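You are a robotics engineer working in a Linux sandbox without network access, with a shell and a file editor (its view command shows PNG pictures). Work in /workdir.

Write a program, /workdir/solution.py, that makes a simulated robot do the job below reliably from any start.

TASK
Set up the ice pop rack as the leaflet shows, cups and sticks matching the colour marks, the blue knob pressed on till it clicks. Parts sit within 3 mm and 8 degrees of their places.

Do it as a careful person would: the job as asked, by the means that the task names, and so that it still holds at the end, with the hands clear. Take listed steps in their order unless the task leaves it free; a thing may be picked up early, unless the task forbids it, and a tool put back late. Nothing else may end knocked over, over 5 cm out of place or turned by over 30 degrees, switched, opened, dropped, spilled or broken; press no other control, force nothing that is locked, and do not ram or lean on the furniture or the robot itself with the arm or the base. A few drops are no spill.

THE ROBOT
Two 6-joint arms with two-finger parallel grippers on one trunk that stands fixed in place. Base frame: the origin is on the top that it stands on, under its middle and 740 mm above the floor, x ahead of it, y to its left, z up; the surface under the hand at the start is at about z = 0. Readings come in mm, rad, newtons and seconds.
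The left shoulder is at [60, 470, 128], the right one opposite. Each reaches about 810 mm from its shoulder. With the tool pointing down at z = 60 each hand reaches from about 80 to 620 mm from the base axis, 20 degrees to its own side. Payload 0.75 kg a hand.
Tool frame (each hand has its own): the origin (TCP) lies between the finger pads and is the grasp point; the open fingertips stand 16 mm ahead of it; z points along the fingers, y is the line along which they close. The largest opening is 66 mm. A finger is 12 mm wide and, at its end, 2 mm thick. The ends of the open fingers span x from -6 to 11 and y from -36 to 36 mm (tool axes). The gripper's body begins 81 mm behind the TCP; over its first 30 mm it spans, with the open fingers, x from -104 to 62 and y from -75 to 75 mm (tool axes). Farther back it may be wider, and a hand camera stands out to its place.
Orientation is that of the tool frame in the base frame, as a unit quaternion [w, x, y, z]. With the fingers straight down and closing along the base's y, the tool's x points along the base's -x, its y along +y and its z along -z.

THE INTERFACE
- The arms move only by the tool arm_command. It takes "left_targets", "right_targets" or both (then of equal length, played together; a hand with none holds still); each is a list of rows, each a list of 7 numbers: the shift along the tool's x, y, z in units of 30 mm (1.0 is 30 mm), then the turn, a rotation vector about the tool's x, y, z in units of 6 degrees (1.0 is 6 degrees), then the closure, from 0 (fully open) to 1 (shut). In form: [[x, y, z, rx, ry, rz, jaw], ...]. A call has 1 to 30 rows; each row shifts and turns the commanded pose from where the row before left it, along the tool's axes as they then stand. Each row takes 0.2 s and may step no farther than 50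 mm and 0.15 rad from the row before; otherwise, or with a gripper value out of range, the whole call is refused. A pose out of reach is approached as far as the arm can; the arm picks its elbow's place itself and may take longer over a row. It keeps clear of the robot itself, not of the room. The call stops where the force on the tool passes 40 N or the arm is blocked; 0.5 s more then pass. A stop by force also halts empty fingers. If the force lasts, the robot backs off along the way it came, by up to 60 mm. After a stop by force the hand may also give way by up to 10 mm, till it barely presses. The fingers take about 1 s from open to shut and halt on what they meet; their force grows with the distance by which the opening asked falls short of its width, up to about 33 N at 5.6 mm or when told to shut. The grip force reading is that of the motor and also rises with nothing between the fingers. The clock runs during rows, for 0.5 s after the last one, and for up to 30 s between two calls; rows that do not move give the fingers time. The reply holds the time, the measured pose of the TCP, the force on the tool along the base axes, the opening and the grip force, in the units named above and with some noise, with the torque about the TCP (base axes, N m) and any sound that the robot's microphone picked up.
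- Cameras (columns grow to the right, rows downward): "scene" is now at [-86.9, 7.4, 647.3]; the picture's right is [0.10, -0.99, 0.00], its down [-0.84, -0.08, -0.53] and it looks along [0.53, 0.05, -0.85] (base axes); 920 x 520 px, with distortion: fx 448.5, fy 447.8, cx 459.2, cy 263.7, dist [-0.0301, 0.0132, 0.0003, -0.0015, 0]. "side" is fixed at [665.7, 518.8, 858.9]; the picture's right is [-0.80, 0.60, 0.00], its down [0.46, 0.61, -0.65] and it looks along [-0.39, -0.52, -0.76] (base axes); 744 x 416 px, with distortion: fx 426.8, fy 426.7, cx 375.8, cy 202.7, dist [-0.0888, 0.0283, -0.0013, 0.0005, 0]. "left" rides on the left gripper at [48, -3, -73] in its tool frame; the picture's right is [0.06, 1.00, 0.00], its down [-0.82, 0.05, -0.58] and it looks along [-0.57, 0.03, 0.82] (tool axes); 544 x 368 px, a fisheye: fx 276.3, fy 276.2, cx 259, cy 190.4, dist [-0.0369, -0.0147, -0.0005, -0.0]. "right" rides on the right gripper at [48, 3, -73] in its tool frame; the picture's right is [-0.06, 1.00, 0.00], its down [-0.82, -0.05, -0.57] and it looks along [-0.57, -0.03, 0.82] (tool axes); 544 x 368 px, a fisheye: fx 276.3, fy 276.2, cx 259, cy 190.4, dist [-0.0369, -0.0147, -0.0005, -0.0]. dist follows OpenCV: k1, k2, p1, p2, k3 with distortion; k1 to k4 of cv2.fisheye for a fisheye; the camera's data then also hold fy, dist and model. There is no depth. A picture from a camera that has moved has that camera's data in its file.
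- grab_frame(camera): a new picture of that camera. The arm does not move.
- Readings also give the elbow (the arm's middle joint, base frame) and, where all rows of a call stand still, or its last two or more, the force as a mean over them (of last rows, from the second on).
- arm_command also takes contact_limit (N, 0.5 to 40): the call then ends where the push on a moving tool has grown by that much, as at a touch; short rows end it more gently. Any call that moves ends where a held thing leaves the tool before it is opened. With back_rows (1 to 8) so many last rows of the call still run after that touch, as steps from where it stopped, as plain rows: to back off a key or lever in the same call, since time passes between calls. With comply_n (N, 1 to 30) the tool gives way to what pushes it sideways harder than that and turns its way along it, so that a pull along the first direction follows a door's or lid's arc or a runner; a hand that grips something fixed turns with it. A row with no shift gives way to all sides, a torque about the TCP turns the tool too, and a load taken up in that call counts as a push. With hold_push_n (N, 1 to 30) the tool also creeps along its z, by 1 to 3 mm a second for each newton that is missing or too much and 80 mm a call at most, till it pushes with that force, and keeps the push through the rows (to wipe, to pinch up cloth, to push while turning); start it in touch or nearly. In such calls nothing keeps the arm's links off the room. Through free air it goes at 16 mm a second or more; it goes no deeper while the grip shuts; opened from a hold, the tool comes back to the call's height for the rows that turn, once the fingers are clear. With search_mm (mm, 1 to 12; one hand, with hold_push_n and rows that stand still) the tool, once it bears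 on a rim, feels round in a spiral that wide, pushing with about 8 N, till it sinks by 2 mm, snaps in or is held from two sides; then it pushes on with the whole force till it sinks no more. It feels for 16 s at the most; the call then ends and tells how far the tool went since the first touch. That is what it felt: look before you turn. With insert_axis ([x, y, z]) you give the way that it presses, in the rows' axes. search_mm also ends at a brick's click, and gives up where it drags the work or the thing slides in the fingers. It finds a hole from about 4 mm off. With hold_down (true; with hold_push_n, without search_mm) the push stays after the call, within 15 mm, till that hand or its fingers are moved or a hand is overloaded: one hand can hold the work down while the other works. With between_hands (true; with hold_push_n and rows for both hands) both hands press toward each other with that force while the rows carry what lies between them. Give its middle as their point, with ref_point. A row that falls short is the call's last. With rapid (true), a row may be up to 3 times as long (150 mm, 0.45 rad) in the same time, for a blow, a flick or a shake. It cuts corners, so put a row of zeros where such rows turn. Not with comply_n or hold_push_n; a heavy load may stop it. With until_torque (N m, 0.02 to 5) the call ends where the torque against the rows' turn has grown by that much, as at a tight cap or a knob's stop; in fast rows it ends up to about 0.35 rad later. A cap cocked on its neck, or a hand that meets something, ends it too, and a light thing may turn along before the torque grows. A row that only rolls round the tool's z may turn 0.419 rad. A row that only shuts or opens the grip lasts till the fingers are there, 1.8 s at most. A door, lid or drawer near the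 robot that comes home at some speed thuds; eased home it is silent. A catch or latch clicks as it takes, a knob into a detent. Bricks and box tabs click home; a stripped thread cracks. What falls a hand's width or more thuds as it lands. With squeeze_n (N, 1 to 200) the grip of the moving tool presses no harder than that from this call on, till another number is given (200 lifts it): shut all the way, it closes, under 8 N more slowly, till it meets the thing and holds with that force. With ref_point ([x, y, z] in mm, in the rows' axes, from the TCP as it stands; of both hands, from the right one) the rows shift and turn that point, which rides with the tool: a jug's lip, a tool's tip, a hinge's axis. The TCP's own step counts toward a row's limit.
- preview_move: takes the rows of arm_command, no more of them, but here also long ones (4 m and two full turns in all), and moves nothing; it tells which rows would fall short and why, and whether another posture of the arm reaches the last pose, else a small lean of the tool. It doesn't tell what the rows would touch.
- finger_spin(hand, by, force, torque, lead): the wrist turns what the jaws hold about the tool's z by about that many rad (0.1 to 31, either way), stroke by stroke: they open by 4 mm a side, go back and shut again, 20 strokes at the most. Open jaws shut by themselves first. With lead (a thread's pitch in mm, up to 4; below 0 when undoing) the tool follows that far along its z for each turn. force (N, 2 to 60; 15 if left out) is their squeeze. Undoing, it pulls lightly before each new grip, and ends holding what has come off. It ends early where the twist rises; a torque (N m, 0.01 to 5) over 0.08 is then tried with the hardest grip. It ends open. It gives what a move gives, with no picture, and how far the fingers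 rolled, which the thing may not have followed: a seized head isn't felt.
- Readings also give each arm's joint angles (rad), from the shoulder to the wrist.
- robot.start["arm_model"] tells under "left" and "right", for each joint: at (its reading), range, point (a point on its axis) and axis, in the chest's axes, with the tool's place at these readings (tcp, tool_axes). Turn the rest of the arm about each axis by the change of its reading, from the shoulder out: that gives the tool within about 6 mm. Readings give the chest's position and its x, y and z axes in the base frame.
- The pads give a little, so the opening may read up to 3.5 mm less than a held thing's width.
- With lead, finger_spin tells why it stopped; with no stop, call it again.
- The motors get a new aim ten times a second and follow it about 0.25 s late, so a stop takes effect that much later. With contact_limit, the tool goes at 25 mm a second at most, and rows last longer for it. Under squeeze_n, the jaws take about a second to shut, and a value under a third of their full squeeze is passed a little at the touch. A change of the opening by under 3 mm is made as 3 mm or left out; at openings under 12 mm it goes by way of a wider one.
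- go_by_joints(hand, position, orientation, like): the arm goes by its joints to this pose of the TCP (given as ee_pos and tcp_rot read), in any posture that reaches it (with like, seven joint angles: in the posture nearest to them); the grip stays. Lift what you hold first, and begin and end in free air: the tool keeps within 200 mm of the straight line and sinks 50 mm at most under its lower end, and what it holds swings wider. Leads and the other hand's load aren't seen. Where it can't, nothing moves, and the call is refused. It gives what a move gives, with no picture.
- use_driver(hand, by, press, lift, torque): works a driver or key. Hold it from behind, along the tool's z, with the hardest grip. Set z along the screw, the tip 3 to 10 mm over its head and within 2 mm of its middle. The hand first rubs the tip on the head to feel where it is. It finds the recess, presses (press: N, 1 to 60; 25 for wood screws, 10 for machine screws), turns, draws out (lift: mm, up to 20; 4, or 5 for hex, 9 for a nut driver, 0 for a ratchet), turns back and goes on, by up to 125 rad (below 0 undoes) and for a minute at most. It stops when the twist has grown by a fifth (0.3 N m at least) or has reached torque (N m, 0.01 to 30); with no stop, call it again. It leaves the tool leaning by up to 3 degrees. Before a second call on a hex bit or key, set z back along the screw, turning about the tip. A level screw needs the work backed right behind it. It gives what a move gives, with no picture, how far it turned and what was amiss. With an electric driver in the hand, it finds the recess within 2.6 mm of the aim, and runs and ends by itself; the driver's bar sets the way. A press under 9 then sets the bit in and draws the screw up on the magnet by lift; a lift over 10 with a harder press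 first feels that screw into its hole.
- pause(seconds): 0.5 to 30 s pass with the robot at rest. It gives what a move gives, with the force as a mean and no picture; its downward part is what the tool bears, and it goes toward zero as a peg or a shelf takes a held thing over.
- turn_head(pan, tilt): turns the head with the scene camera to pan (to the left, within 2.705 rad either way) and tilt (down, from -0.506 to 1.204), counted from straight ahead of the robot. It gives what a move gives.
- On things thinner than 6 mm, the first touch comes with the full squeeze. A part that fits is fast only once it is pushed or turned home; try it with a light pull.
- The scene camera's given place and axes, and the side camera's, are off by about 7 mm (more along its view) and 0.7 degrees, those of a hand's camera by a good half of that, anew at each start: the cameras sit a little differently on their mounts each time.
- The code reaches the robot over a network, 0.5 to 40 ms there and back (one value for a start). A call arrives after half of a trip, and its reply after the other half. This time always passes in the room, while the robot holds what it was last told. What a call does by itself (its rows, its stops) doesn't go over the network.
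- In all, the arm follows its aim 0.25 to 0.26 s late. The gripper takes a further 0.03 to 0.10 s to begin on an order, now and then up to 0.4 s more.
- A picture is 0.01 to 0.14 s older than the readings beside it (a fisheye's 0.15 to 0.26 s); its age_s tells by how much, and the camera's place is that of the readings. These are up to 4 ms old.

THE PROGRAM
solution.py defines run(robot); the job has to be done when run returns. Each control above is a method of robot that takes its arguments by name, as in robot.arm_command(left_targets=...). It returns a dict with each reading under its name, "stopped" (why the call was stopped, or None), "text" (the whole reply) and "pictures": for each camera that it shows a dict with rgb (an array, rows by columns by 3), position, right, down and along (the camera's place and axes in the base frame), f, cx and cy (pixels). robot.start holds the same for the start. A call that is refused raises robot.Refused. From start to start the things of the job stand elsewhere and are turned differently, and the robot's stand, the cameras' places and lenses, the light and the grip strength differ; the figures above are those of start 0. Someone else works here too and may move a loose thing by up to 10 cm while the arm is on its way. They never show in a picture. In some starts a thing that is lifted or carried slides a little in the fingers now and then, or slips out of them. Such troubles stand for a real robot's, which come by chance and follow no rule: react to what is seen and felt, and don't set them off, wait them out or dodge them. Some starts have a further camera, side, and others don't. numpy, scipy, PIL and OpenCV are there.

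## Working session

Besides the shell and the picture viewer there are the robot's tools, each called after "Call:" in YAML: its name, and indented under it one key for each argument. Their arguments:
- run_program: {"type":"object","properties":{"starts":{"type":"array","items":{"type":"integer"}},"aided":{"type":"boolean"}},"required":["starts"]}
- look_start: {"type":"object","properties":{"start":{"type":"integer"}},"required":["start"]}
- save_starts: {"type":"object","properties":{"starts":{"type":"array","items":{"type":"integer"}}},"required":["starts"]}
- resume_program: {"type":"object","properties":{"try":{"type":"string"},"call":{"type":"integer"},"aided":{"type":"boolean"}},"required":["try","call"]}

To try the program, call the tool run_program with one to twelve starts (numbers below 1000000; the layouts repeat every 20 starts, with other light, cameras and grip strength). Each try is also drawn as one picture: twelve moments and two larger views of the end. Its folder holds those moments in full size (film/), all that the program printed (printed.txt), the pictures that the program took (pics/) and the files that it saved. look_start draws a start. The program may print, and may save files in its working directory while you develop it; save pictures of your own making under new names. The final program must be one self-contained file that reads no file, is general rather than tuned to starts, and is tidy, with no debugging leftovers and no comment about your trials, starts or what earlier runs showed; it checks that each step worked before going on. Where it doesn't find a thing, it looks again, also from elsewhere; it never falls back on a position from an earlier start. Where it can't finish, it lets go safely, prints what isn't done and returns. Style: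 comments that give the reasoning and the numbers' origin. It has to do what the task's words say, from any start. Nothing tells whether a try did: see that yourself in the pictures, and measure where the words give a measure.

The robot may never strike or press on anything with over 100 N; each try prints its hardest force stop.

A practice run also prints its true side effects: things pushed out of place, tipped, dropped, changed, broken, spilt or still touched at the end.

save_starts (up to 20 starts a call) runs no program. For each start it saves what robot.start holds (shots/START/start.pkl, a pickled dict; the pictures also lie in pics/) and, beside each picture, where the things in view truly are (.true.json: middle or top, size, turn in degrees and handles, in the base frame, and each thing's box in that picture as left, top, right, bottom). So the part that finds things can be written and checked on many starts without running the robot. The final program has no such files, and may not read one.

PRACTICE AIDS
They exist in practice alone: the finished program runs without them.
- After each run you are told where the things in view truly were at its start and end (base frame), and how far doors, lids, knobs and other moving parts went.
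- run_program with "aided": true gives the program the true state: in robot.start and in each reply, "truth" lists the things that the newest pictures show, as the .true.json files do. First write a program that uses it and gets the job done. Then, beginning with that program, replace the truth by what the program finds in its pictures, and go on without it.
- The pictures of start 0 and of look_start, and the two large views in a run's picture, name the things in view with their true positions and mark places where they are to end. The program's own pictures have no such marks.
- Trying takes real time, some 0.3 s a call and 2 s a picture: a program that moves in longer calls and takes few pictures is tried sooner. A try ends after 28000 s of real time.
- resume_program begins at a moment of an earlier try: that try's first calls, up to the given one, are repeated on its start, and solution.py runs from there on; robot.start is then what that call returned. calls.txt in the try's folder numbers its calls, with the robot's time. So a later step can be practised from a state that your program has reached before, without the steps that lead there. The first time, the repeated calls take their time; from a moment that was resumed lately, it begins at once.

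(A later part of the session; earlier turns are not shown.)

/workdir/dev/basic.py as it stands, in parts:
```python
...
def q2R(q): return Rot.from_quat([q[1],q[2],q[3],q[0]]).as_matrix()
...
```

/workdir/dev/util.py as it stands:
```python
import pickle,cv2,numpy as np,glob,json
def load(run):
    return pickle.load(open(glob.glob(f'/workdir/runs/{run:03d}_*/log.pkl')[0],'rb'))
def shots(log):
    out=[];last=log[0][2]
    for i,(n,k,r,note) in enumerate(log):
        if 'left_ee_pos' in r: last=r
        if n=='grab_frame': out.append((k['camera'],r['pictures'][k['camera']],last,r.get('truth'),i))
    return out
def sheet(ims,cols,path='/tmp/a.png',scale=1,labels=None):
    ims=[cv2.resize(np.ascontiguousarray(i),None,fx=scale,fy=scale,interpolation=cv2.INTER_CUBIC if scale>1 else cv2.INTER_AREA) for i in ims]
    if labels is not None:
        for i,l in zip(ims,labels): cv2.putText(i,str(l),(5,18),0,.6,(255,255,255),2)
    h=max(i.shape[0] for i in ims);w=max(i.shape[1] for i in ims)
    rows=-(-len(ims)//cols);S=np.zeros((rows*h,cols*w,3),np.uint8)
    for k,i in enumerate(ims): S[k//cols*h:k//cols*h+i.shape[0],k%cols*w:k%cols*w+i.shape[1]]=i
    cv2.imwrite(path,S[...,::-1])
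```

View /tmp/a.png

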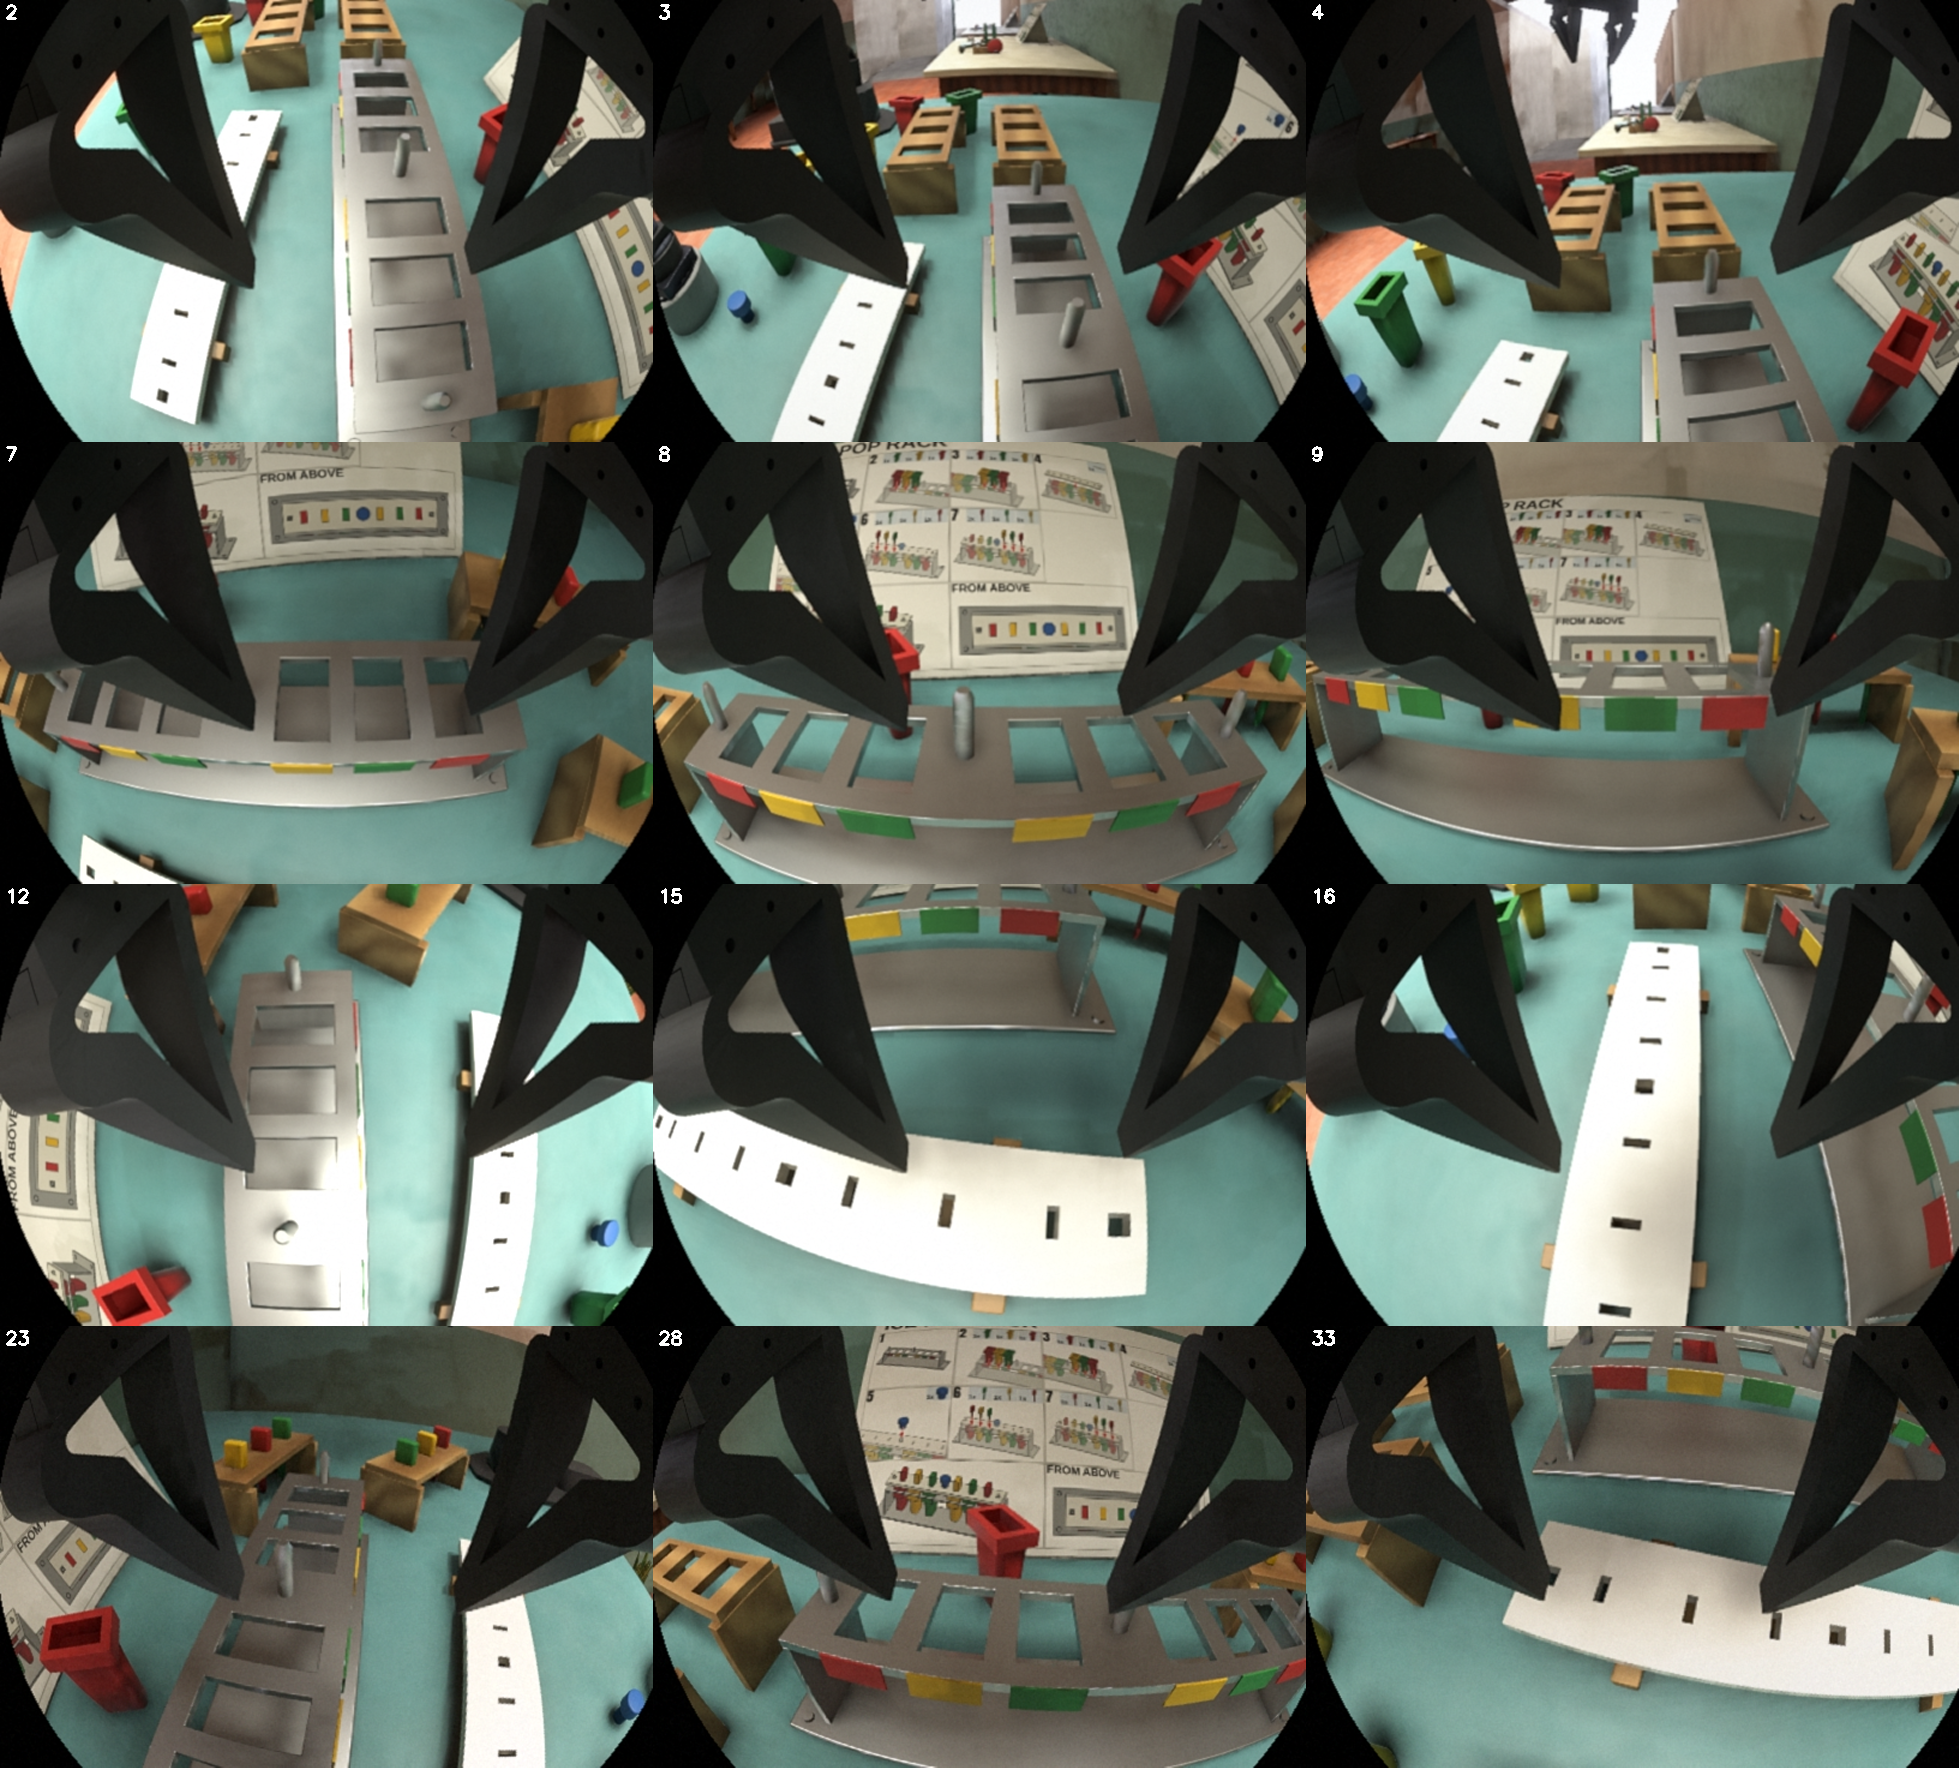

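```bash
cd /workdir/dev; cat > kin0.py <<'EOF'
import numpy as np
from scipy.spatial.transform import Rotation as Rot
def Rz(a): c,s=np.cos(a),np.sin(a); return np.array([[c,-s,0],[s,c,0],[0,0,1.]])
def Ry(a): c,s=np.cos(a),np.sin(a); return np.array([[c,0,s],[0,1,0],[-s,0,c]])
SG={'left':1,'right':-1}
UP=np.hypot(60,300);OFF=np.arctan2(60,300);FORE=300.;HAND=199.7
def own(h,j):
    s=-SG[h]; return np.array([s*j[0],j[1],j[3],s*j[4],j[5],s*j[6]])
def fk(h,q):
    R=Rz(q[0])@Ry(q[1]); p=np.array([60,470*SG[h],128.])+R@[60,0,300]
    R=R@Ry(q[2]); p=p+R[:,2]*FORE
    R=R@Rz(q[3])@Ry(q[4])@Rz(q[5]); return p+R[:,2]*HAND,R
def ik(h,p,R):
    w=p-HAND*R[:,2]-[60,470*SG[h],128.]
    a=np.arctan2(w[1],w[0]);d=np.linalg.norm(w)
    e=np.arccos(np.clip((d*d-UP*UP-FORE*FORE)/(2*UP*FORE),-1,1))
    s=np.arctan2(np.hypot(w[0],w[1]),w[2])-np.arctan2(FORE*np.sin(e),UP+FORE*np.cos(e))
    M=(Rz(a)@Ry(s+e)).T@R
    return np.array([a,s-OFF,e+OFF,np.arctan2(M[1,2],M[0,2]),np.arccos(M[2,2]),np.arctan2(M[2,1],-M[2,0])])
def jac(h,q):
    p,R=fk(h,q);J=np.zeros((6,6))
    for i in range(6):
        d=q.copy();d[i]+=1e-5;p2,R2=fk(h,d);J[:3,i]=(p2-p)/1e-5/1000;J[3:,i]=Rot.from_matrix(R2@R.T).as_rotvec()/1e-5
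    return J
EOF
python3 -c "
from util import *; from kin0 import *; from basic import q2R
np.set_printoptions(suppress=True,linewidth=200,precision=1)
log=load(3);prev=None;E=[]
for i,(n,k,r,note) in enumerate(log):
    if n!='arm_command': continue
    h,p,R=note
    q=own(h,r[h+'_joint angles']);mp,mR=np.array(r[h+'_ee_pos']),q2R(r[h+'_tcp_rot'])
    E.append(fk(h,q)[0]-mp)
    qc=ik(h,p,R)
    tau=jac(h,q).T@np.r_[r[h+'_contact_force'],r[h+'_torque']]
    if i<30 or i>75: print(i,h[0],'dcmd',np.round((qc-prev)*1000).astype(int) if prev is not None else '','lag',np.round((qc-q)*1000).astype(int),'tau',np.round(tau,2),'err',mp-p)
    prev=qc
print(np.mean(E,0),np.std(E,0))
"
```

```text
1 l dcmd  lag [ -8 -14   7   9   5  -6] tau [-0.3 -0.4 -3.6 -0.2 -2.3 -0. ] err [ 3.3 -1.  -1.2]
2 r dcmd [ 616    0    0    0    0 -955] lag [  4 -15   7  -9   1   1] tau [ 0.1 -0.  -3.6  0.1 -2.2  0.1] err [ 2.7  1.4 -1.9]
4 r dcmd [ 477  499 -344    0 -155 -308] lag [ 5  8 -2 -3 -2  0] tau [0.1 0.9 4.5 0.  2.8 0. ] err [-0.8 -2.3  2.4]
6 r dcmd [  79  240 -166    0  -74   79] lag [ 6 12 -7 -3 -7  6] tau [-0.5  1.   4.6 -0.2  3.2 -0. ] err [-1.2 -3.8  3.5]
8 r dcmd [   2   11   23  248 -293  -75] lag [ 1  9  7  9 -9 -3] tau [ 0.3 -2.2 -1.2  0.1  0.1 -0.1] err [ 1.1 -1.5  7.5]
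10 r dcmd [  33   80  -42  224 -224 -101] lag [  3   9  -5   8 -11  -6] tau [ 0.8  0.7  4.4 -0.6  3.2 -0.1] err [-0.3 -4.3  1.6]
12 r dcmd [-178 -267  361  106    5 -248] lag [ -2 -29   9   5   0  -8] tau [-0.9  1.1 -3.5  0.3 -3.  -0.1] err [  1.8   2.1 -10.4]
14 r dcmd [ 199   94 -163 -617  157 1280] lag [ 1 11 -5  2  3 -2] tau [-0.6  1.1  4.7 -0.1  2.7  0. ] err [ 0.2 -1.7  3.3]
16 r dcmd [ -15  169 -279   40  369  756] lag [-2  9  0  3 -1  5] tau [ 0.3  1.6  5.4  0.1  3.3 -0. ] err [-0.5 -0.7  3.8]
18 r dcmd [ 231  -45  161 -523 -297  411] lag [  3 -28   6  -1  -1   6] tau [ 1.4  0.1 -4.8 -0.5 -3.4  0. ] err [  1.    0.3 -12.5]
20 r dcmd [ 159 -166  515 -439 -159  550] lag [  3 -25   8   3  -3   1] tau [ 1.   1.3 -3.2 -0.7 -2.2  0.1] err [ 1.5  0.1 -8. ]
22 r dcmd [-417  150 -615  962  456 -202] lag [-2  8 -3  3  0  4] tau [-0.1  1.8  5.3 -0.1  3.  -0. ] err [-1.  -0.8  3.4]
24 r dcmd [ -60 -102  152    0  -50  725] lag [  0 -25   1  -3   1   2] tau [ 0.3  1.5 -1.2  0.2 -1.9 -0. ] err [  0.    1.  -10.1]
26 r dcmd [  18   37  -12  258 -275  -68] lag [ 1 12 -7  5 -5 -5] tau [-0.   0.1  2.4 -0.3  1.9  0. ] err [-1.1 -3.7  2.1]
28 r dcmd [   -3   -27  -135  -258   413 -1487] lag [  4 -30   8  -3  -6  -1] tau [-0.3  1.1 -1.4  0.  -2.   0. ] err [  2.1   0.7 -10.5]
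76 r dcmd [ 1145   687  -461   251  -479 -1280] lag [ 4 10 -5  5 -5 -2] tau [ 1.1  1.3  5.  -0.2  3.1  0. ] err [ 0.7 -4.3  3.1]
77 r dcmd [-2  2 -3  0  1 -1] lag [ 2  9 -1  6 -4 -3] tau [ 0.7  1.4  4.9 -0.3  2.9  0. ] err [ 0.7 -3.1  2.9]
78 r dcmd [-2  2 -3  0  1 -1] lag [ 1  7  0  6 -7 -5] tau [ 0.7  1.5  5.1 -0.4  2.9 -0. ] err [ 0.1 -2.4  3.5]
79 r dcmd [-2  2 -3  0  1 -1] lag [ 1  8  1  6 -5 -2] tau [ 1.   1.2  5.  -0.3  3.   0. ] err [-0.1 -2.2  3.2]
80 r dcmd [-3  5 -7  1  3 -3] lag [ 2  5  1  5 -4 -2] tau [ 0.8  1.5  5.1 -0.3  3.  -0. ] err [ 0.  -1.9  3. ]
81 r dcmd [ -5   7 -10   1   4  -4] lag [ 0  7 -2  6 -3 -2] tau [ 1.2  1.4  5.  -0.2  3.  -0. ] err [-0.6 -1.7  2.5]
82 r dcmd [ 2 -2  3  0 -1  1] lag [ 1  3  2  6 -4 -1] tau [ 1.2  1.2  4.7 -0.2  2.8 -0. ] err [ 0.6 -1.6  2.5]
83 r dcmd [ 2 -2  3  0 -1  1] lag [ 3  0  6  5 -6  1] tau [-0.  -0.5  1.3 -0.2  1.2  0. ] err [ 1.7 -1.5  2.6]
84 r dcmd [ 2 -2  3  0 -1  1] lag [ 5 -2  9  5 -7  2] tau [-0.2 -2.1 -2.6  0.1 -0.9 -0.1] err [ 2.6 -1.5  2.5]
85 r dcmd [ 2 -2  3  0 -1  1] lag [ 6 -4 12  5 -9  4] tau [-0.5 -1.6 -2.8  0.1 -1.1  0. ] err [ 3.2 -1.8  1.7]
86 r dcmd [ 3 -5  7 -1 -3  3] lag [  5  -9  16   4 -12   2] tau [-0.4 -1.5 -3.2  0.2 -1.6 -0.1] err [ 3.2 -0.7  1. ]
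87 r dcmd [ 3 -5  7 -1 -3  3] lag [  4 -13  16   3 -13   3] tau [-0.8 -1.4 -3.1  0.1 -1.5  0. ] err [ 3.2 -0.5 -1. ]
88 r dcmd [ 3 -5  7 -1 -3  3] lag [  7 -18  12   3 -10   5] tau [-1.  -1.1 -3.6  0.1 -2.   0. ] err [ 3.1 -0.9 -4.5]
89 r dcmd [ 5 -7 10 -1 -4  5] lag [  5 -25  16   2 -13   3] tau [-1.  -0.4 -3.9  0.1 -2.5  0. ] err [ 3.3 -0.2 -6.3]
90 r dcmd [ 5 -7 10 -1 -4  5] lag [  6 -31  16   1 -14   4] tau [-1.  -0.6 -4.9  0.2 -3.2  0. ] err [  3.6  -0.2 -10.1]
91 r dcmd [-14  18 -26   3  11 -12] lag [ -3 -11  -2   3  -3  -5] tau [ 0.8  1.9  3.1 -0.1  1.2  0. ] err [-0.9 -0.9 -6.8]
92 r dcmd [ 2  3 -4 -1  1  2] lag [ 1 -9 -4  3 -4 -2] tau [ 0.7  2.2  3.7 -0.2  1.7  0. ] err [ 0.  -1.7 -5.6]
93 r dcmd [ 2  3 -4 -1  1  2] lag [ 2 -6  0  2 -4  0] tau [ 0.3  1.5  3.6 -0.3  1.9 -0. ] err [ 0.6 -1.9 -3.8]
94 r dcmd [ 2  3 -4 -1  1  2] lag [ 4 -4 -4  2 -3  2] tau [ 0.4  1.8  3.9 -0.3  2.1 -0. ] err [ 0.7 -2.8 -3.6]
95 r dcmd [ 3  5 -7 -1  2  4] lag [ 5 -1 -5  1 -2  5] tau [ 0.5  1.7  4.4 -0.3  2.4  0. ] err [ 1.  -3.2 -1.3]
96 r dcmd [  5   8 -11  -2   2   6] lag [ 6  7 -4  1 -3  4] tau [ 0.5  1.1  4.7 -0.3  2.8  0. ] err [ 1.2 -3.2  2.4]
97 r dcmd [-2 -3  4  1 -1 -2] lag [ 3  4  4  2 -6  2] tau [ 0.4  1.2  4.6 -0.3  2.7 -0. ] err [ 1.1 -2.   2.4]
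98 r dcmd [-2 -3  4  1 -1 -2] lag [ 1  1  8  2 -7  0] tau [ 0.2  0.3  2.2 -0.1  1.4  0. ] err [ 1.1 -0.9  2.4]
99 r dcmd [-2 -3  4  1 -1 -2] lag [ 0 -2 11  3 -8 -2] tau [ 0.  -0.5  0.   0.1  0.2  0.1] err [1.1 0.1 2.4]
100 r dcmd [-2 -3  4  1 -1 -2] lag [ 0 -4 15  3 -8 -3] tau [ 0.1 -1.2 -1.8  0.2 -0.8  0. ] err [1.7 0.6 2.3]
101 r dcmd [-3 -5  7  1 -2 -4] lag [ -1  -9  16   4 -10  -5] tau [-0.3 -1.6 -3.3  0.2 -1.7 -0. ] err [1.6 1.3 0.3]
102 r dcmd [-3 -5  7  1 -2 -4] lag [ -1 -14  14   5 -12  -4] tau [-0.1 -1.3 -3.5  0.2 -1.8 -0.1] err [ 1.8  0.5 -2.7]
103 r dcmd [-3 -5  7  1 -1 -4] lag [  0 -19  14   6 -11  -3] tau [-0.3 -1.6 -4.   0.2 -2.1 -0. ] err [ 1.4  1.  -5.3]
104 r dcmd [-5 -8 11  2 -2 -6] lag [  0 -27  13   6  -9  -2] tau [-0.6 -0.7 -4.6  0.2 -2.9 -0. ] err [ 1.8  1.2 -8.8]
105 r dcmd [-5 -7 11  2 -2 -6] lag [ -1 -34  15   5 -11  -5] tau [-0.6 -0.4 -5.1  0.2 -3.4  0. ] err [  1.6   1.6 -11.8]
106 r dcmd [ 13  20 -29  -4   6  15] lag [  4 -14  -3   1  -6   3] tau [ 0.   2.9  3.6 -0.4  1.3 -0. ] err [ 0.4 -2.5 -8. ]
107 r dcmd [ 0 -1 -3  0  3  1] lag [  3 -15  -1   1  -2   3] tau [ 0.2  2.6  3.8 -0.3  1.5  0. ] err [ 1.  -1.6 -7.2]
108 r dcmd [ 0  0 -3  0  3  1] lag [  3 -15   0   1  -3   4] tau [ 0.1  2.1  3.2 -0.3  1.2 -0. ] err [ 1.  -1.2 -7.2]
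109 r dcmd [ 0  0 -3  0  3  1] lag [  3 -16   1   0  -3   3] tau [-0.2  2.8  3.5 -0.4  1.1  0. ] err [ 1.4 -1.4 -7.4]
110 r dcmd [ 0 -1 -5 -1  6  2] lag [  3 -16   3   2  -4   3] tau [ 0.6  2.5  3.5 -0.1  1.3  0. ] err [ 1.3 -1.  -7.3]
111 r dcmd [ 0 -1 -8 -1  9  3] lag [  3 -17  -3   1  -2   2] tau [-0.1  2.7  3.4 -0.4  1.1 -0. ] err [ 0.8 -1.4 -9.5]
112 r dcmd [ 0  0  3  0 -3 -1] lag [  3 -17   2   1  -7   1] tau [-0.2  2.   2.3 -0.4  0.8 -0. ] err [ 0.9 -1.2 -7.7]
113 r dcmd [ 0  0  3  0 -3 -1] lag [  3 -16   5   1 -10   1] tau [ 0.   0.7  0.1 -0.  -0.2 -0. ] err [ 0.9 -1.1 -6.5]
114 r dcmd [ 0  0  3  0 -3 -1] lag [  3 -16   8   2 -11   0] tau [-0.2  0.5 -0.  -0.   0.  -0. ] err [ 1.1 -1.  -5.3]
115 r dcmd [ 0  0  3  0 -3 -1] lag [  3 -15  10   2 -14  -1] tau [-0.5  0.5 -0.1 -0.1 -0.1 -0. ] err [ 1.2 -0.9 -4.2]
116 r dcmd [ 0  1  5  1 -6 -2] lag [  3 -14  13   3 -10  -3] tau [-0.6 -1.  -3.   0.1 -1.6  0. ] err [ 2.  -0.5 -2.8]
117 r dcmd [ 0  1  5  1 -6 -2] lag [  3 -13  18   3 -13  -4] tau [-0.7 -1.6 -3.4  0.2 -1.6  0.1] err [ 2.5  0.  -0.8]
118 r dcmd [ 0  1  5  1 -6 -2] lag [  3 -12  12   4 -12  -3] tau [-0.2 -1.3 -3.1  0.3 -1.6  0. ] err [ 1.9 -0.6 -1.8]
119 r dcmd [ 0  2  8  1 -9 -3] lag [  3 -11  15   5 -13  -4] tau [-0.7 -1.2 -3.   0.  -1.5  0. ] err [ 2.5 -0.6 -0.4]
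120 r dcmd [ 0  2  8  1 -9 -3] lag [  3  -9  18   6 -13  -3] tau [-0.7 -2.  -3.3  0.1 -1.4 -0. ] err [ 2.6 -0.4  1. ]
121 r dcmd [  0  -4 -21  -3  24   7] lag [  3 -13  -3   3  -5   3] tau [ 0.4  2.8  3.9 -0.3  1.4 -0. ] err [ 0.5 -1.8 -7. ]
122 r dcmd [0 0 0 0 0 0] lag [  3 -13   0   3  -5   3] tau [ 0.1  2.2  2.8 -0.3  0.9 -0. ] err [ 0.9 -1.7 -6. ]
123 r dcmd [0 0 0 0 0 0] lag [  3 -11   2   3  -5   3] tau [ 0.1  1.7  2.5 -0.2  0.9 -0. ] err [ 1.2 -1.2 -5.4]
124 r dcmd [0 0 0 0 0 0] lag [  3 -11   4   3  -6   2] tau [ 0.5  1.3  1.7 -0.   0.6 -0. ] err [ 1.  -1.1 -5. ]
[ 0.2  0.2 -0.2] [0.3 0.3 0.4]
```

```bash
cd /workdir
mkdir -p src; cat > src/10_geometry.py <<'EOF'
# ---------------------------------------------------------------- geometry
# Poses are 4 x 4 matrices, lengths mm, angles rad.

DEG = np.pi / 180
UP = np.array([0.0, 0.0, 1.0])


def rot_x(a):
    c, s = np.cos(a), np.sin(a)
    return np.array([[1, 0, 0], [0, c, -s], [0, s, c]])


def rot_y(a):
    c, s = np.cos(a), np.sin(a)
    return np.array([[c, 0, s], [0, 1, 0], [-s, 0, c]])


def rot_z(a):
    c, s = np.cos(a), np.sin(a)
    return np.array([[c, -s, 0], [s, c, 0], [0, 0, 1]])


def pose(p=(0, 0, 0), R=None):
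    T = np.eye(4)
    T[:3, 3] = p
    if R is not None:
        T[:3, :3] = R
    return T


def inv(T):
    return pose(-T[:3, :3].T @ T[:3, 3], T[:3, :3].T)


def apply(T, points):
    return np.asarray(points, float) @ T[:3, :3].T + T[:3, 3]


def shifted(T, by):
    return pose(T[:3, 3] + by, T[:3, :3])


def nudge(d):
    """The pose of a shift d[:3] with a rotation vector d[3:]."""
    return pose(d[:3], cv2.Rodrigues(np.array(d[3:6], float))[0])


def as_nudge(T):
    return np.r_[T[:3, 3], Rotation.from_matrix(T[:3, :3]).as_rotvec()]


def gap(A, B):
    """Distance and angle between two poses."""
    d = as_nudge(inv(A) @ B)
    return norm(d[:3]), norm(d[3:])


def between(A, B, share):
    return A @ nudge(share * as_nudge(inv(A) @ B))


def unit(v):
    v = np.asarray(v, float)
    return v / np.maximum(norm(v, axis=-1, keepdims=True), 1e-12)


def wrap(a, period=2 * np.pi):
    return (a + period / 2) % period - period / 2


def heading(v):
    return np.arctan2(v[1], v[0])


def tilt(T):
    return np.arccos(np.clip(T[2, 2], -1, 1))


EOF
cat > src/00_head.py <<'EOF'
"""Set up the ice pop rack."""
import itertools

import cv2
import numpy as np
from numpy.linalg import norm
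from scipy.optimize import least_squares
from scipy.spatial import ConvexHull
from scipy.spatial.transform import Rotation

EOF
cat > src/20_shapes.py <<'EOF'
# ---------------------------------------------------------------- shapes

def box(x0, x1, y0, y1, z0, z1):
    return np.array(list(itertools.product((x0, x1), (y0, y1), (z0, z1))), float)


def taper(*levels):
    """Corners of stacked centred rectangles, each given as (z, size along x, size along y)."""
    return np.array([[i * a / 2, j * b / 2, z] for z, a, b in levels for i in (-1, 1) for j in (-1, 1)], float)


def turned(*levels, at=(0, 0), sides=32):
    """Corners of a turned body, each level given as (z, radius)."""
    a = np.arange(sides) * 2 * np.pi / sides
    return np.vstack([np.c_[at[0] + r * np.cos(a), at[1] + r * np.sin(a), np.full(sides, z)] for z, r in levels])


def pierced_plate(width, length, z0, z1, holes):
    """Boxes that make up a plate with a row of holes, each given as (y, size along x, size along y)."""
    boxes, y0 = [], -length / 2
    for y, a, b in sorted(holes):
        boxes += [box(-width / 2, width / 2, y0, y - b / 2, z0, z1),
                  box(-width / 2, -a / 2, y - b / 2, y + b / 2, z0, z1),
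                  box(a / 2, width / 2, y - b / 2, y + b / 2, z0, z1)]
        y0 = y + b / 2
    return boxes + [box(-width / 2, width / 2, y0, length / 2, z0, z1)]


class Shape:
    """A union of convex pieces, with points along its edges to be matched with pictures."""

    def __init__(self, pieces, spacing=4.0):
        self.pieces = pieces
        self.corners = np.vstack(pieces)
        hulls = [ConvexHull(p) for p in pieces]
        planes = [np.unique(h.equations.round(5), axis=0) for h in hulls]
        self.planes = np.vstack(planes)
        self.first = np.cumsum([0] + [len(p) for p in planes[:-1]])
        self.middle = (self.corners.min(0) + self.corners.max(0)) / 2
        self.radius = norm(self.corners - self.middle, axis=1).max()
        rows = []
        for k, hull in enumerate(hulls):
            for f, neighbours in enumerate(hull.neighbors):
                for opposite, g in enumerate(neighbours):
                    n1, n2 = hull.equations[f, :3], hull.equations[g, :3]
                    if f < g and n1 @ n2 < 0.9999:
                        a, b = hull.points[np.delete(hull.simplices[f], opposite)]
                        count = max(1, round(norm(b - a) / spacing))
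                        rows += [np.r_[a + (b - a) * (i + 0.5) / count, (b - a) / count, n1, n2, k]
                                 for i in range(count)]
        rows = np.array(rows)
        # An edge that touches another piece is only a seam of the model.
        others = self.piece_distances(rows[:, :3])
        others[np.arange(len(rows)), rows[:, 12].astype(int)] = np.inf
        rows = rows[others.min(1) > 0.02]
        self.points, self.steps, self.face1, self.face2 = (rows[:, i:i + 3] for i in (0, 3, 6, 9))
        self.piece = rows[:, 12].astype(int)
        self.sharp = (self.face1 * self.face2).sum(1) < 0.5

    def piece_distances(self, points):
        return np.maximum.reduceat(points @ self.planes[:, :3].T + self.planes[:, 3], self.first, axis=1)

    def distance(self, points):
        """A lower bound of each point's distance from the shape; negative inside."""
        return self.piece_distances(points).min(1)

    def ray_entry(self, eye, rays):
        """For each ray and piece, the multiple of the ray at which it enters; inf for a miss."""
        slope = rays @ self.planes[:, :3].T
        slope[np.abs(slope) < 1e-9] = 1e-9
        t = -(self.planes[:, :3] @ eye + self.planes[:, 3]) / slope
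        enter = np.maximum.reduceat(np.where(slope < 0, t, 0), self.first, axis=1)
        leave = np.minimum.reduceat(np.where(slope > 0, t, np.inf), self.first, axis=1)
        return np.where(enter < leave, enter, np.inf)

    def hides(self, eye, points):
        rays = points - eye
        return self.ray_entry(eye, rays).min(1) < 1 - 0.6 / norm(rays, axis=1)

    def edges_seen_from(self, eye):
        """Indices of the edge points that show from there, and which of them lie on an outline."""
        front1 = ((eye - self.points) * self.face1).sum(1) > 0
        front2 = ((eye - self.points) * self.face2).sum(1) > 0
        outline = front1 != front2
        index = np.flatnonzero(outline | (self.sharp & front1))
        index = index[~self.hides(eye, self.points[index] + 0.05 * (self.face1 + self.face2)[index])]
        return index, outline[index]


EOF
cat > src/30_view.py <<'EOF'
# ---------------------------------------------------------------- pictures

class View:
    """One picture, its lens, and the pose of its camera (x right, y down, z ahead)."""

    def __init__(self, picture):
        self.rgb = np.ascontiguousarray(picture["rgb"])
        self.height, self.width = self.rgb.shape[:2]
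        self.focal = np.array([picture["f"], picture.get("fy", picture["f"])], float)
        self.centre = np.array([picture["cx"], picture["cy"]], float)
        self.dist = np.array(picture.get("dist", np.zeros(5)), float)
        self.fisheye = picture.get("model") == "fisheye"
        axes = np.column_stack([picture[k] for k in ("right", "down", "along")])
        self.T = pose(picture["position"], Rotation.from_matrix(axes).as_matrix())

    def lens(self, points):
        """Pixels of points in the camera's frame."""
        x, y, z = np.moveaxis(points, -1, 0)
        k = self.dist
        if self.fisheye:
            r = np.hypot(x, y) + 1e-9
            a = np.minimum(np.arctan2(r, z), 1.5)
            s = a * a
            scale = a * (1 + s * (k[0] + s * (k[1] + s * (k[2] + s * k[3])))) / r
            flat = [x * scale, y * scale]
        else:
            x, y = x / np.maximum(z, 1e-3), y / np.maximum(z, 1e-3)
            s = np.minimum(x * x + y * y, 4)
            scale = 1 + s * (k[0] + s * (k[1] + s * k[4]))
            flat = [x * scale + 2 * k[2] * x * y + k[3] * (s + 2 * x * x),
                    y * scale + 2 * k[3] * x * y + k[2] * (s + 2 * y * y)]
        return np.stack(flat, -1) * self.focal + self.centre

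    def pixels(self, points):
        return self.lens(apply(inv(self.T), points))

    def rays(self, pixels):
        """Unit directions in the base frame."""
        flat = (np.asarray(pixels, float).reshape(-1, 2) - self.centre) / self.focal
        k = self.dist
        if self.fisheye:
            r = a = norm(flat, axis=1) + 1e-9
            for _ in range(8):
                s = a * a
                a = r / (1 + s * (k[0] + s * (k[1] + s * (k[2] + s * k[3]))))
            own = np.c_[flat * (np.sin(a) / r)[:, None], np.cos(a)]
        else:
            own = unit(np.c_[cv2.undistortPoints(flat[:, None], np.eye(3), k)[:, 0], np.ones(len(flat))])
        return own @ self.T[:3, :3].T

    def on_level(self, pixels, z):
        rays = self.rays(pixels)
        return self.T[:3, 3] + rays * ((z - self.T[2, 3]) / np.minimum(rays[:, 2:], -1e-3))

    def shows(self, pixels, margin=2):
        u, v = np.moveaxis(pixels, -1, 0)
        inside = (u > margin) & (v > margin) & (u < self.width - 1 - margin) & (v < self.height - 1 - margin)
        return inside


def sample(image, pixels):
    """Bilinear values of an image at an (n, m, 2) array of pixels."""
    pixels = pixels.astype(np.float32)
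    return cv2.remap(image, pixels[..., 0], pixels[..., 1], cv2.INTER_LINEAR, borderMode=cv2.BORDER_REPLICATE)


EOF
cat > dev/lib.py <<'EOF'
import glob as _g
for _f in sorted(_g.glob('/workdir/src/*.py')): exec(compile(open(_f).read(),_f,'exec'))
from util import *
np.set_printoptions(suppress=True,linewidth=200,precision=2)
EOF
cd dev; cat > m1.py <<'EOF'
from lib import *
S=shots(load(3))
names='y1 y2 y3 mw mh W L H py pc pe BW BL sa sb'.split()
g0=np.array([32,70,108,30,14,68,296,80,134,30,25,90,330,46,27.])
def pts(g):
    y1,y2,y3,mw,mh,W,L,H,py,pc,pe,BW,BL,sa,sb=g
    def mark(y): return [(-W/2-.5,y+mw/2,H),(-W/2-.5,y-mw/2,H),(-W/2-.5,y-mw/2,H-mh),(-W/2-.5,y+mw/2,H-mh)]
    def slot(y): return [(sa/2,y+sb/2,H),(sa/2,y-sb/2,H),(-sa/2,y-sb/2,H),(-sa/2,y+sb/2,H)]
    o={}
    o[8]=(sum([mark(y) for y in (y3,y2,y1,-y1,-y2,-y3)],[])+[(-W/2,L/2,H),(-W/2,-L/2,H),(W/2,L/2,H),(W/2,-L/2,H),(0,py,H+pe),(0,0,H+pc),(0,-py,H+pe),(0,0,H),(-BW/2,BL/2,3),(-BW/2,-BL/2,3)],
      [(708,771),(748,789),(755,808),(714,790),(759,791),(820,805),(823,827),(765,811),(838,810),(914,817),(915,840),(841,831),(1014,819),(1093,814),(1089,836),(1013,842),(1113,811),(1178,800),(1170,821),(1108,833),(1194,796),(1241,783),(1232,802),(1185,817),(686,758),(1264,771),(746,694),(1203,706),(708,682),(964,687),(1242,690),(964,752),(716,840),(1237,851)],(653,442))
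    o[7]=([(-W/2,L/2,H),(-W/2,-L/2,H),(-BW/2,BL/2,3),(-BW/2,-BL/2,3)]+slot(-y1)+slot(-y2)+mark(-y1)[:2]+mark(-y2)[:2]+mark(-y3)[:2],
      [(45,724),(525,735),(80,768),(507,780),(280,658),(330,658),(331,740),(275,740),(355,657),(402,658),(413,739),(358,741),(272,764),(333,765),(353,764),(415,761),(431,759),(487,751)],(0,442))
    o[9]=(mark(-y2)+mark(-y3)+[(0,-py,H+pe),(-BW/2,-BL/2,3)]+mark(y1),[(1605,698),(1677,699),(1676,731),(1605,730),(1702,698),(1769,697),(1767,729),(1701,731),(1766,623),(1829,824),(1398,686),(1443,691),(1445,719),(1400,713)],(1306,442))
    o[2]=([(-sa/2,-y1+sb/2,H),(sa/2,-y1+sb/2,H),(sa/2,-y1-sb/2,H),(-sa/2,-y1-sb/2,H),(-sa/2,-y3+sb/2,H),(sa/2,-y3+sb/2,H),(sa/2,-y3-sb/2,H),(-sa/2,-y3-sb/2,H),(0,0,H+pc),(0,py,H+pe),(W/2,-L/2,H),(W/2,L/2,H),(-W/2,L/2,H)],[(365,199),(442,198),(449,233),(367,237),(375,327),(467,320),(471,372),(378,382),(404,135),(378,41),(496,413),(412,59),(340,60)],(0,0))
    return o
V={i:View(S[i][1]) for i in (8,7,9,2)}
def res(x):
    g=x[:15];Tr=pose([x[15],x[16],0],rot_z(x[17]));r=[]
    for k,(i,(P,U,off)) in enumerate(pts(g).items()):
        d=x[18+6*k:24+6*k];U=np.array([543,367])-((np.array(U)-off+.5)/1.2-.5)
        r+=[(V[i].lens(apply(inv(V[i].T@nudge(d))@Tr,P))-U).ravel(),d/[6,6,6,.06,.06,.06]]
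    return np.concatenate(r)
s=least_squares(res,np.r_[g0,370,-50,0,np.zeros(24)],loss='soft_l1')
print(dict(zip(names,s.x[:15].round(1).tolist())),s.x[15:18],np.std(s.fun));print(s.x[18:].reshape(-1,6)*[1,1,1,57,57,57])
EOF
python3 m1.py
```

```text
{'y1': 31.3, 'y2': 68.7, 'y3': 106.1, 'mw': 28.4, 'mh': 13.0, 'W': 67.6, 'L': 285.1, 'H': 76.1, 'py': 132.0, 'pc': 32.8, 'pe': 28.7, 'BW': 74.7, 'BL': 339.3, 'sa': 45.3, 'sb': 25.9} [376.57 -53.13  -0.01] 1.5612851696397918
[[-1.17 -3.44 -0.14 -3.11 -0.52 -1.96]
 [ 1.36  1.89 -1.14  0.72 -0.25 -1.53]
 [ 1.73 -0.17  4.63 -2.23 -1.3  -2.31]
 [ 3.41 -0.84 -2.28  0.77  2.69 -0.19]]
```

```bash
cd /workdir; cat > src/40_fit.py <<'EOF'
# ---------------------------------------------------------------- fitting shapes to pictures

class Edges:
    """The edge points of a shape that a picture should show, and the picture's edges near each."""

    def __init__(self, view, shape, seen, covers, reach, paint=None):
        """`seen` and the poses in `covers` are in the camera's frame; `reach` is in pixels.
        With `paint`, a map of the part's colour, outlines count only where that colour ends."""
        self.view = view
        index, outline = shape.edges_seen_from(inv(seen)[:3, 3])
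        there = apply(seen, shape.points[index])
        keep = view.shows(view.lens(there), 4) & (there[:, 2] > 5)
        for other, T in covers:
            if keep.any():
                keep[keep] = ~other.hides(inv(T)[:3, 3], apply(inv(T), there[keep]))
        index, outline, there = index[keep], outline[keep], there[keep]
        self.index, self.outline, self.points = index, outline, shape.points[index]
        self.start = view.lens(there)
        run = view.lens(there + shape.steps[index] @ seen[:3, :3].T) - self.start
        outward = view.lens(there + 0.1 * (shape.face1 + shape.face2)[index] @ seen[:3, :3].T) - self.start
        along = unit(run)
        self.normal = along[:, ::-1] * [1, -1]
        self.normal *= np.where((self.normal * outward).sum(1) < 0, -1, 1)[:, None]
        # An edge's error is alike over a dozen pixels, so that many make one measurement.
        self.worth = np.minimum(norm(run, axis=1) / 12, 1)
        steps = np.arange(-reach - 1, reach + 1.1, 0.5)
        self.peak = self.offset = np.zeros((0, len(steps) - 4))
        if not len(index):
            return
        lines = self.start[:, None] + steps[:, None] * self.normal[:, None]

        def slopes(image):
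            profile = sum(sample(image, lines + s * along[:, None]) for s in (-1.5, 0, 1.5)) / 3
            return profile[:, 2:] - profile[:, :-2]

        strength = norm(slopes(view.tone), axis=2)
        before, here, after = strength[:, :-2], strength[:, 1:-1], strength[:, 2:]
        is_peak = (here >= before) & (here > after) & view.shows(lines[:, 2:-2])
        self.offset = steps[2:-2] + is_peak * 0.25 * (after - before) / np.maximum(2 * here - before - after, 1e-6)
        # Grain gives slopes of 1 to 3 grey levels a pixel; an edge counts in full from about 12 on.
        self.peak = is_peak * here ** 2 / (here ** 2 + 7.0 ** 2)
        if paint is not None:
            share = sample(paint, lines)
            inside, outside = share[:, :-4], share[:, 4:]
            self.peak *= np.where(outline[:, None], np.clip(2 * (inside - outside), 0, 1) + 0.2 * inside,
                                  np.maximum(inside, outside))

    def moved(self, seen):
        return ((self.view.lens(apply(seen, self.points)) - self.start) * self.normal).sum(1)

    def choose(self, seen, spread):
        """For each point the likeliest picture edge, and how well it agrees (0 to 1)."""
        miss = self.offset - self.moved(seen)[:, None]
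        belief = self.peak * np.exp(-0.5 * (miss / spread) ** 2)
        best = np.arange(len(miss)), belief.argmax(1)
        return self.offset[best], belief[best]


def fit(sights, start, sigma, reaches=(10, 4), centre=None):
    """Adjust numbers x till the shapes' edges lie on the pictures' edges.

    sights(x) lists (view, shape, pose in the camera's frame, covers, paint). x is held to `centre`
    with the standard deviations `sigma`. Gives x, its covariance and each sight's share of found edges."""
    x = np.array(start, float)
    centre = x.copy() if centre is None else centre
    sigma = np.array(sigma, float)
    prior = np.linalg.inv(sigma) if sigma.ndim == 2 else np.diag(sigma ** -2.0)
    for reach in reaches:
        sets = [Edges(view, shape, seen, covers, reach, paint) for view, shape, seen, covers, paint in sights(x)]

        def moved(x):
            return np.concatenate([e.moved(s[2]) for e, s in zip(sets, sights(x))])

        now = moved(x)
        J = np.column_stack([(moved(x + d) - now) / 1e-4 for d in 1e-4 * np.eye(len(x))])
        worth = np.concatenate([e.worth for e in sets]) / 0.5 ** 2   # an edge is good to half a pixel
        for spread in np.geomspace(reach / 2, max(reach / 6, 0.8), 5):
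            chosen = [e.choose(s[2], spread) for e, s in zip(sets, sights(x))]
            goal, belief = (np.concatenate(c) for c in zip(*chosen))
            weighted = J.T * worth * belief
            information = weighted @ J + prior
            x += np.linalg.solve(information, weighted @ (goal - moved(x)) + prior @ (centre - x))
    shares = [(e.choose(s[2], 1.0)[1].clip(0, 1) @ e.worth) / (e.worth.sum() + 0.3) for e, s in zip(sets, sights(x))]
    return x, np.linalg.inv(information), shares


EOF
python3 - <<'EOF'
s=open('/workdir/src/30_view.py').read()
s=s.replace('''as_matrix())

    def lens''','''as_matrix())
        self.tone = cv2.GaussianBlur(self.rgb.astype(np.float32), (0, 0), 0.6)
        self.clear = np.ones((self.height, self.width), bool)

    def lens''')
s=s.replace('''        return inside
''','''        return inside & self.clear[v.round().astype(int) * inside, u.round().astype(int) * inside]
''')
open('/workdir/src/30_view.py','w').write(s)
EOF
cd dev; cat >> lib.py <<'EOF'
def overlay(sights,scale=2,flip=True,crop=None):
    v=sights[0][0];im=cv2.resize(v.rgb,None,fx=scale,fy=scale,interpolation=cv2.INTER_CUBIC)
    for k,(v,shape,seen,covers,paint) in enumerate(sights):
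        e=Edges(v,shape,seen,covers,3,paint)
        if not len(e.points): continue
        g,b=e.choose(seen,1.0)
        for p,bb in zip(e.start,b):
            cv2.circle(im,tuple(int(round(x)) for x in ((p+.5)*scale-.5)*8),9,(255,0,255) if bb<.3 else (0,0,255),-1,cv2.LINE_AA,3)
    if crop is not None: im=im[int(crop[1]*scale):int(crop[3]*scale),int(crop[0]*scale):int(crop[2]*scale)]
    return im[::-1,::-1] if flip and v.fisheye else im
EOF
python3 -c "
from lib import *
S=shots(load(3))
ims=[]
for h in ('left','right'):
    A=np.array([s[1]['rgb'] for s in S if s[0]==h]).astype(float)
    m=np.percentile(A,70,axis=0); m=(255*(m/255)**.6).astype(np.uint8)
    im=cv2.resize(m[100:],None,fx=3,fy=3,interpolation=cv2.INTER_CUBIC); ims.append(im)
    s=[s for s in S if s[0]==h]
    from basic import q2R
    M=np.array([inv(pose(x[2][h+'_ee_pos'],q2R(x[2][h+'_tcp_rot'])))@View(x[1]).T for x in s]); print(np.round(M.mean(0),4).tolist(),M.std(0)[:3,3])
sheet(ims,1)
"
```

```text
[[0.0593, -0.817, -0.5736, 48.0338], [0.9982, 0.0488, 0.0337, -2.6843], [0.0004, -0.5746, 0.8184, -72.703], [0.0, 0.0, 0.0, 1.0]] [0.73 0.61 0.2 ]
[[-0.0606, -0.8173, -0.573, 47.6548], [0.9982, -0.0495, -0.0349, 2.776], [0.0001, -0.5741, 0.8188, -73.9413], [0.0, 0.0, 0.0, 1.0]] [0.25 0.22 0.21]
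```

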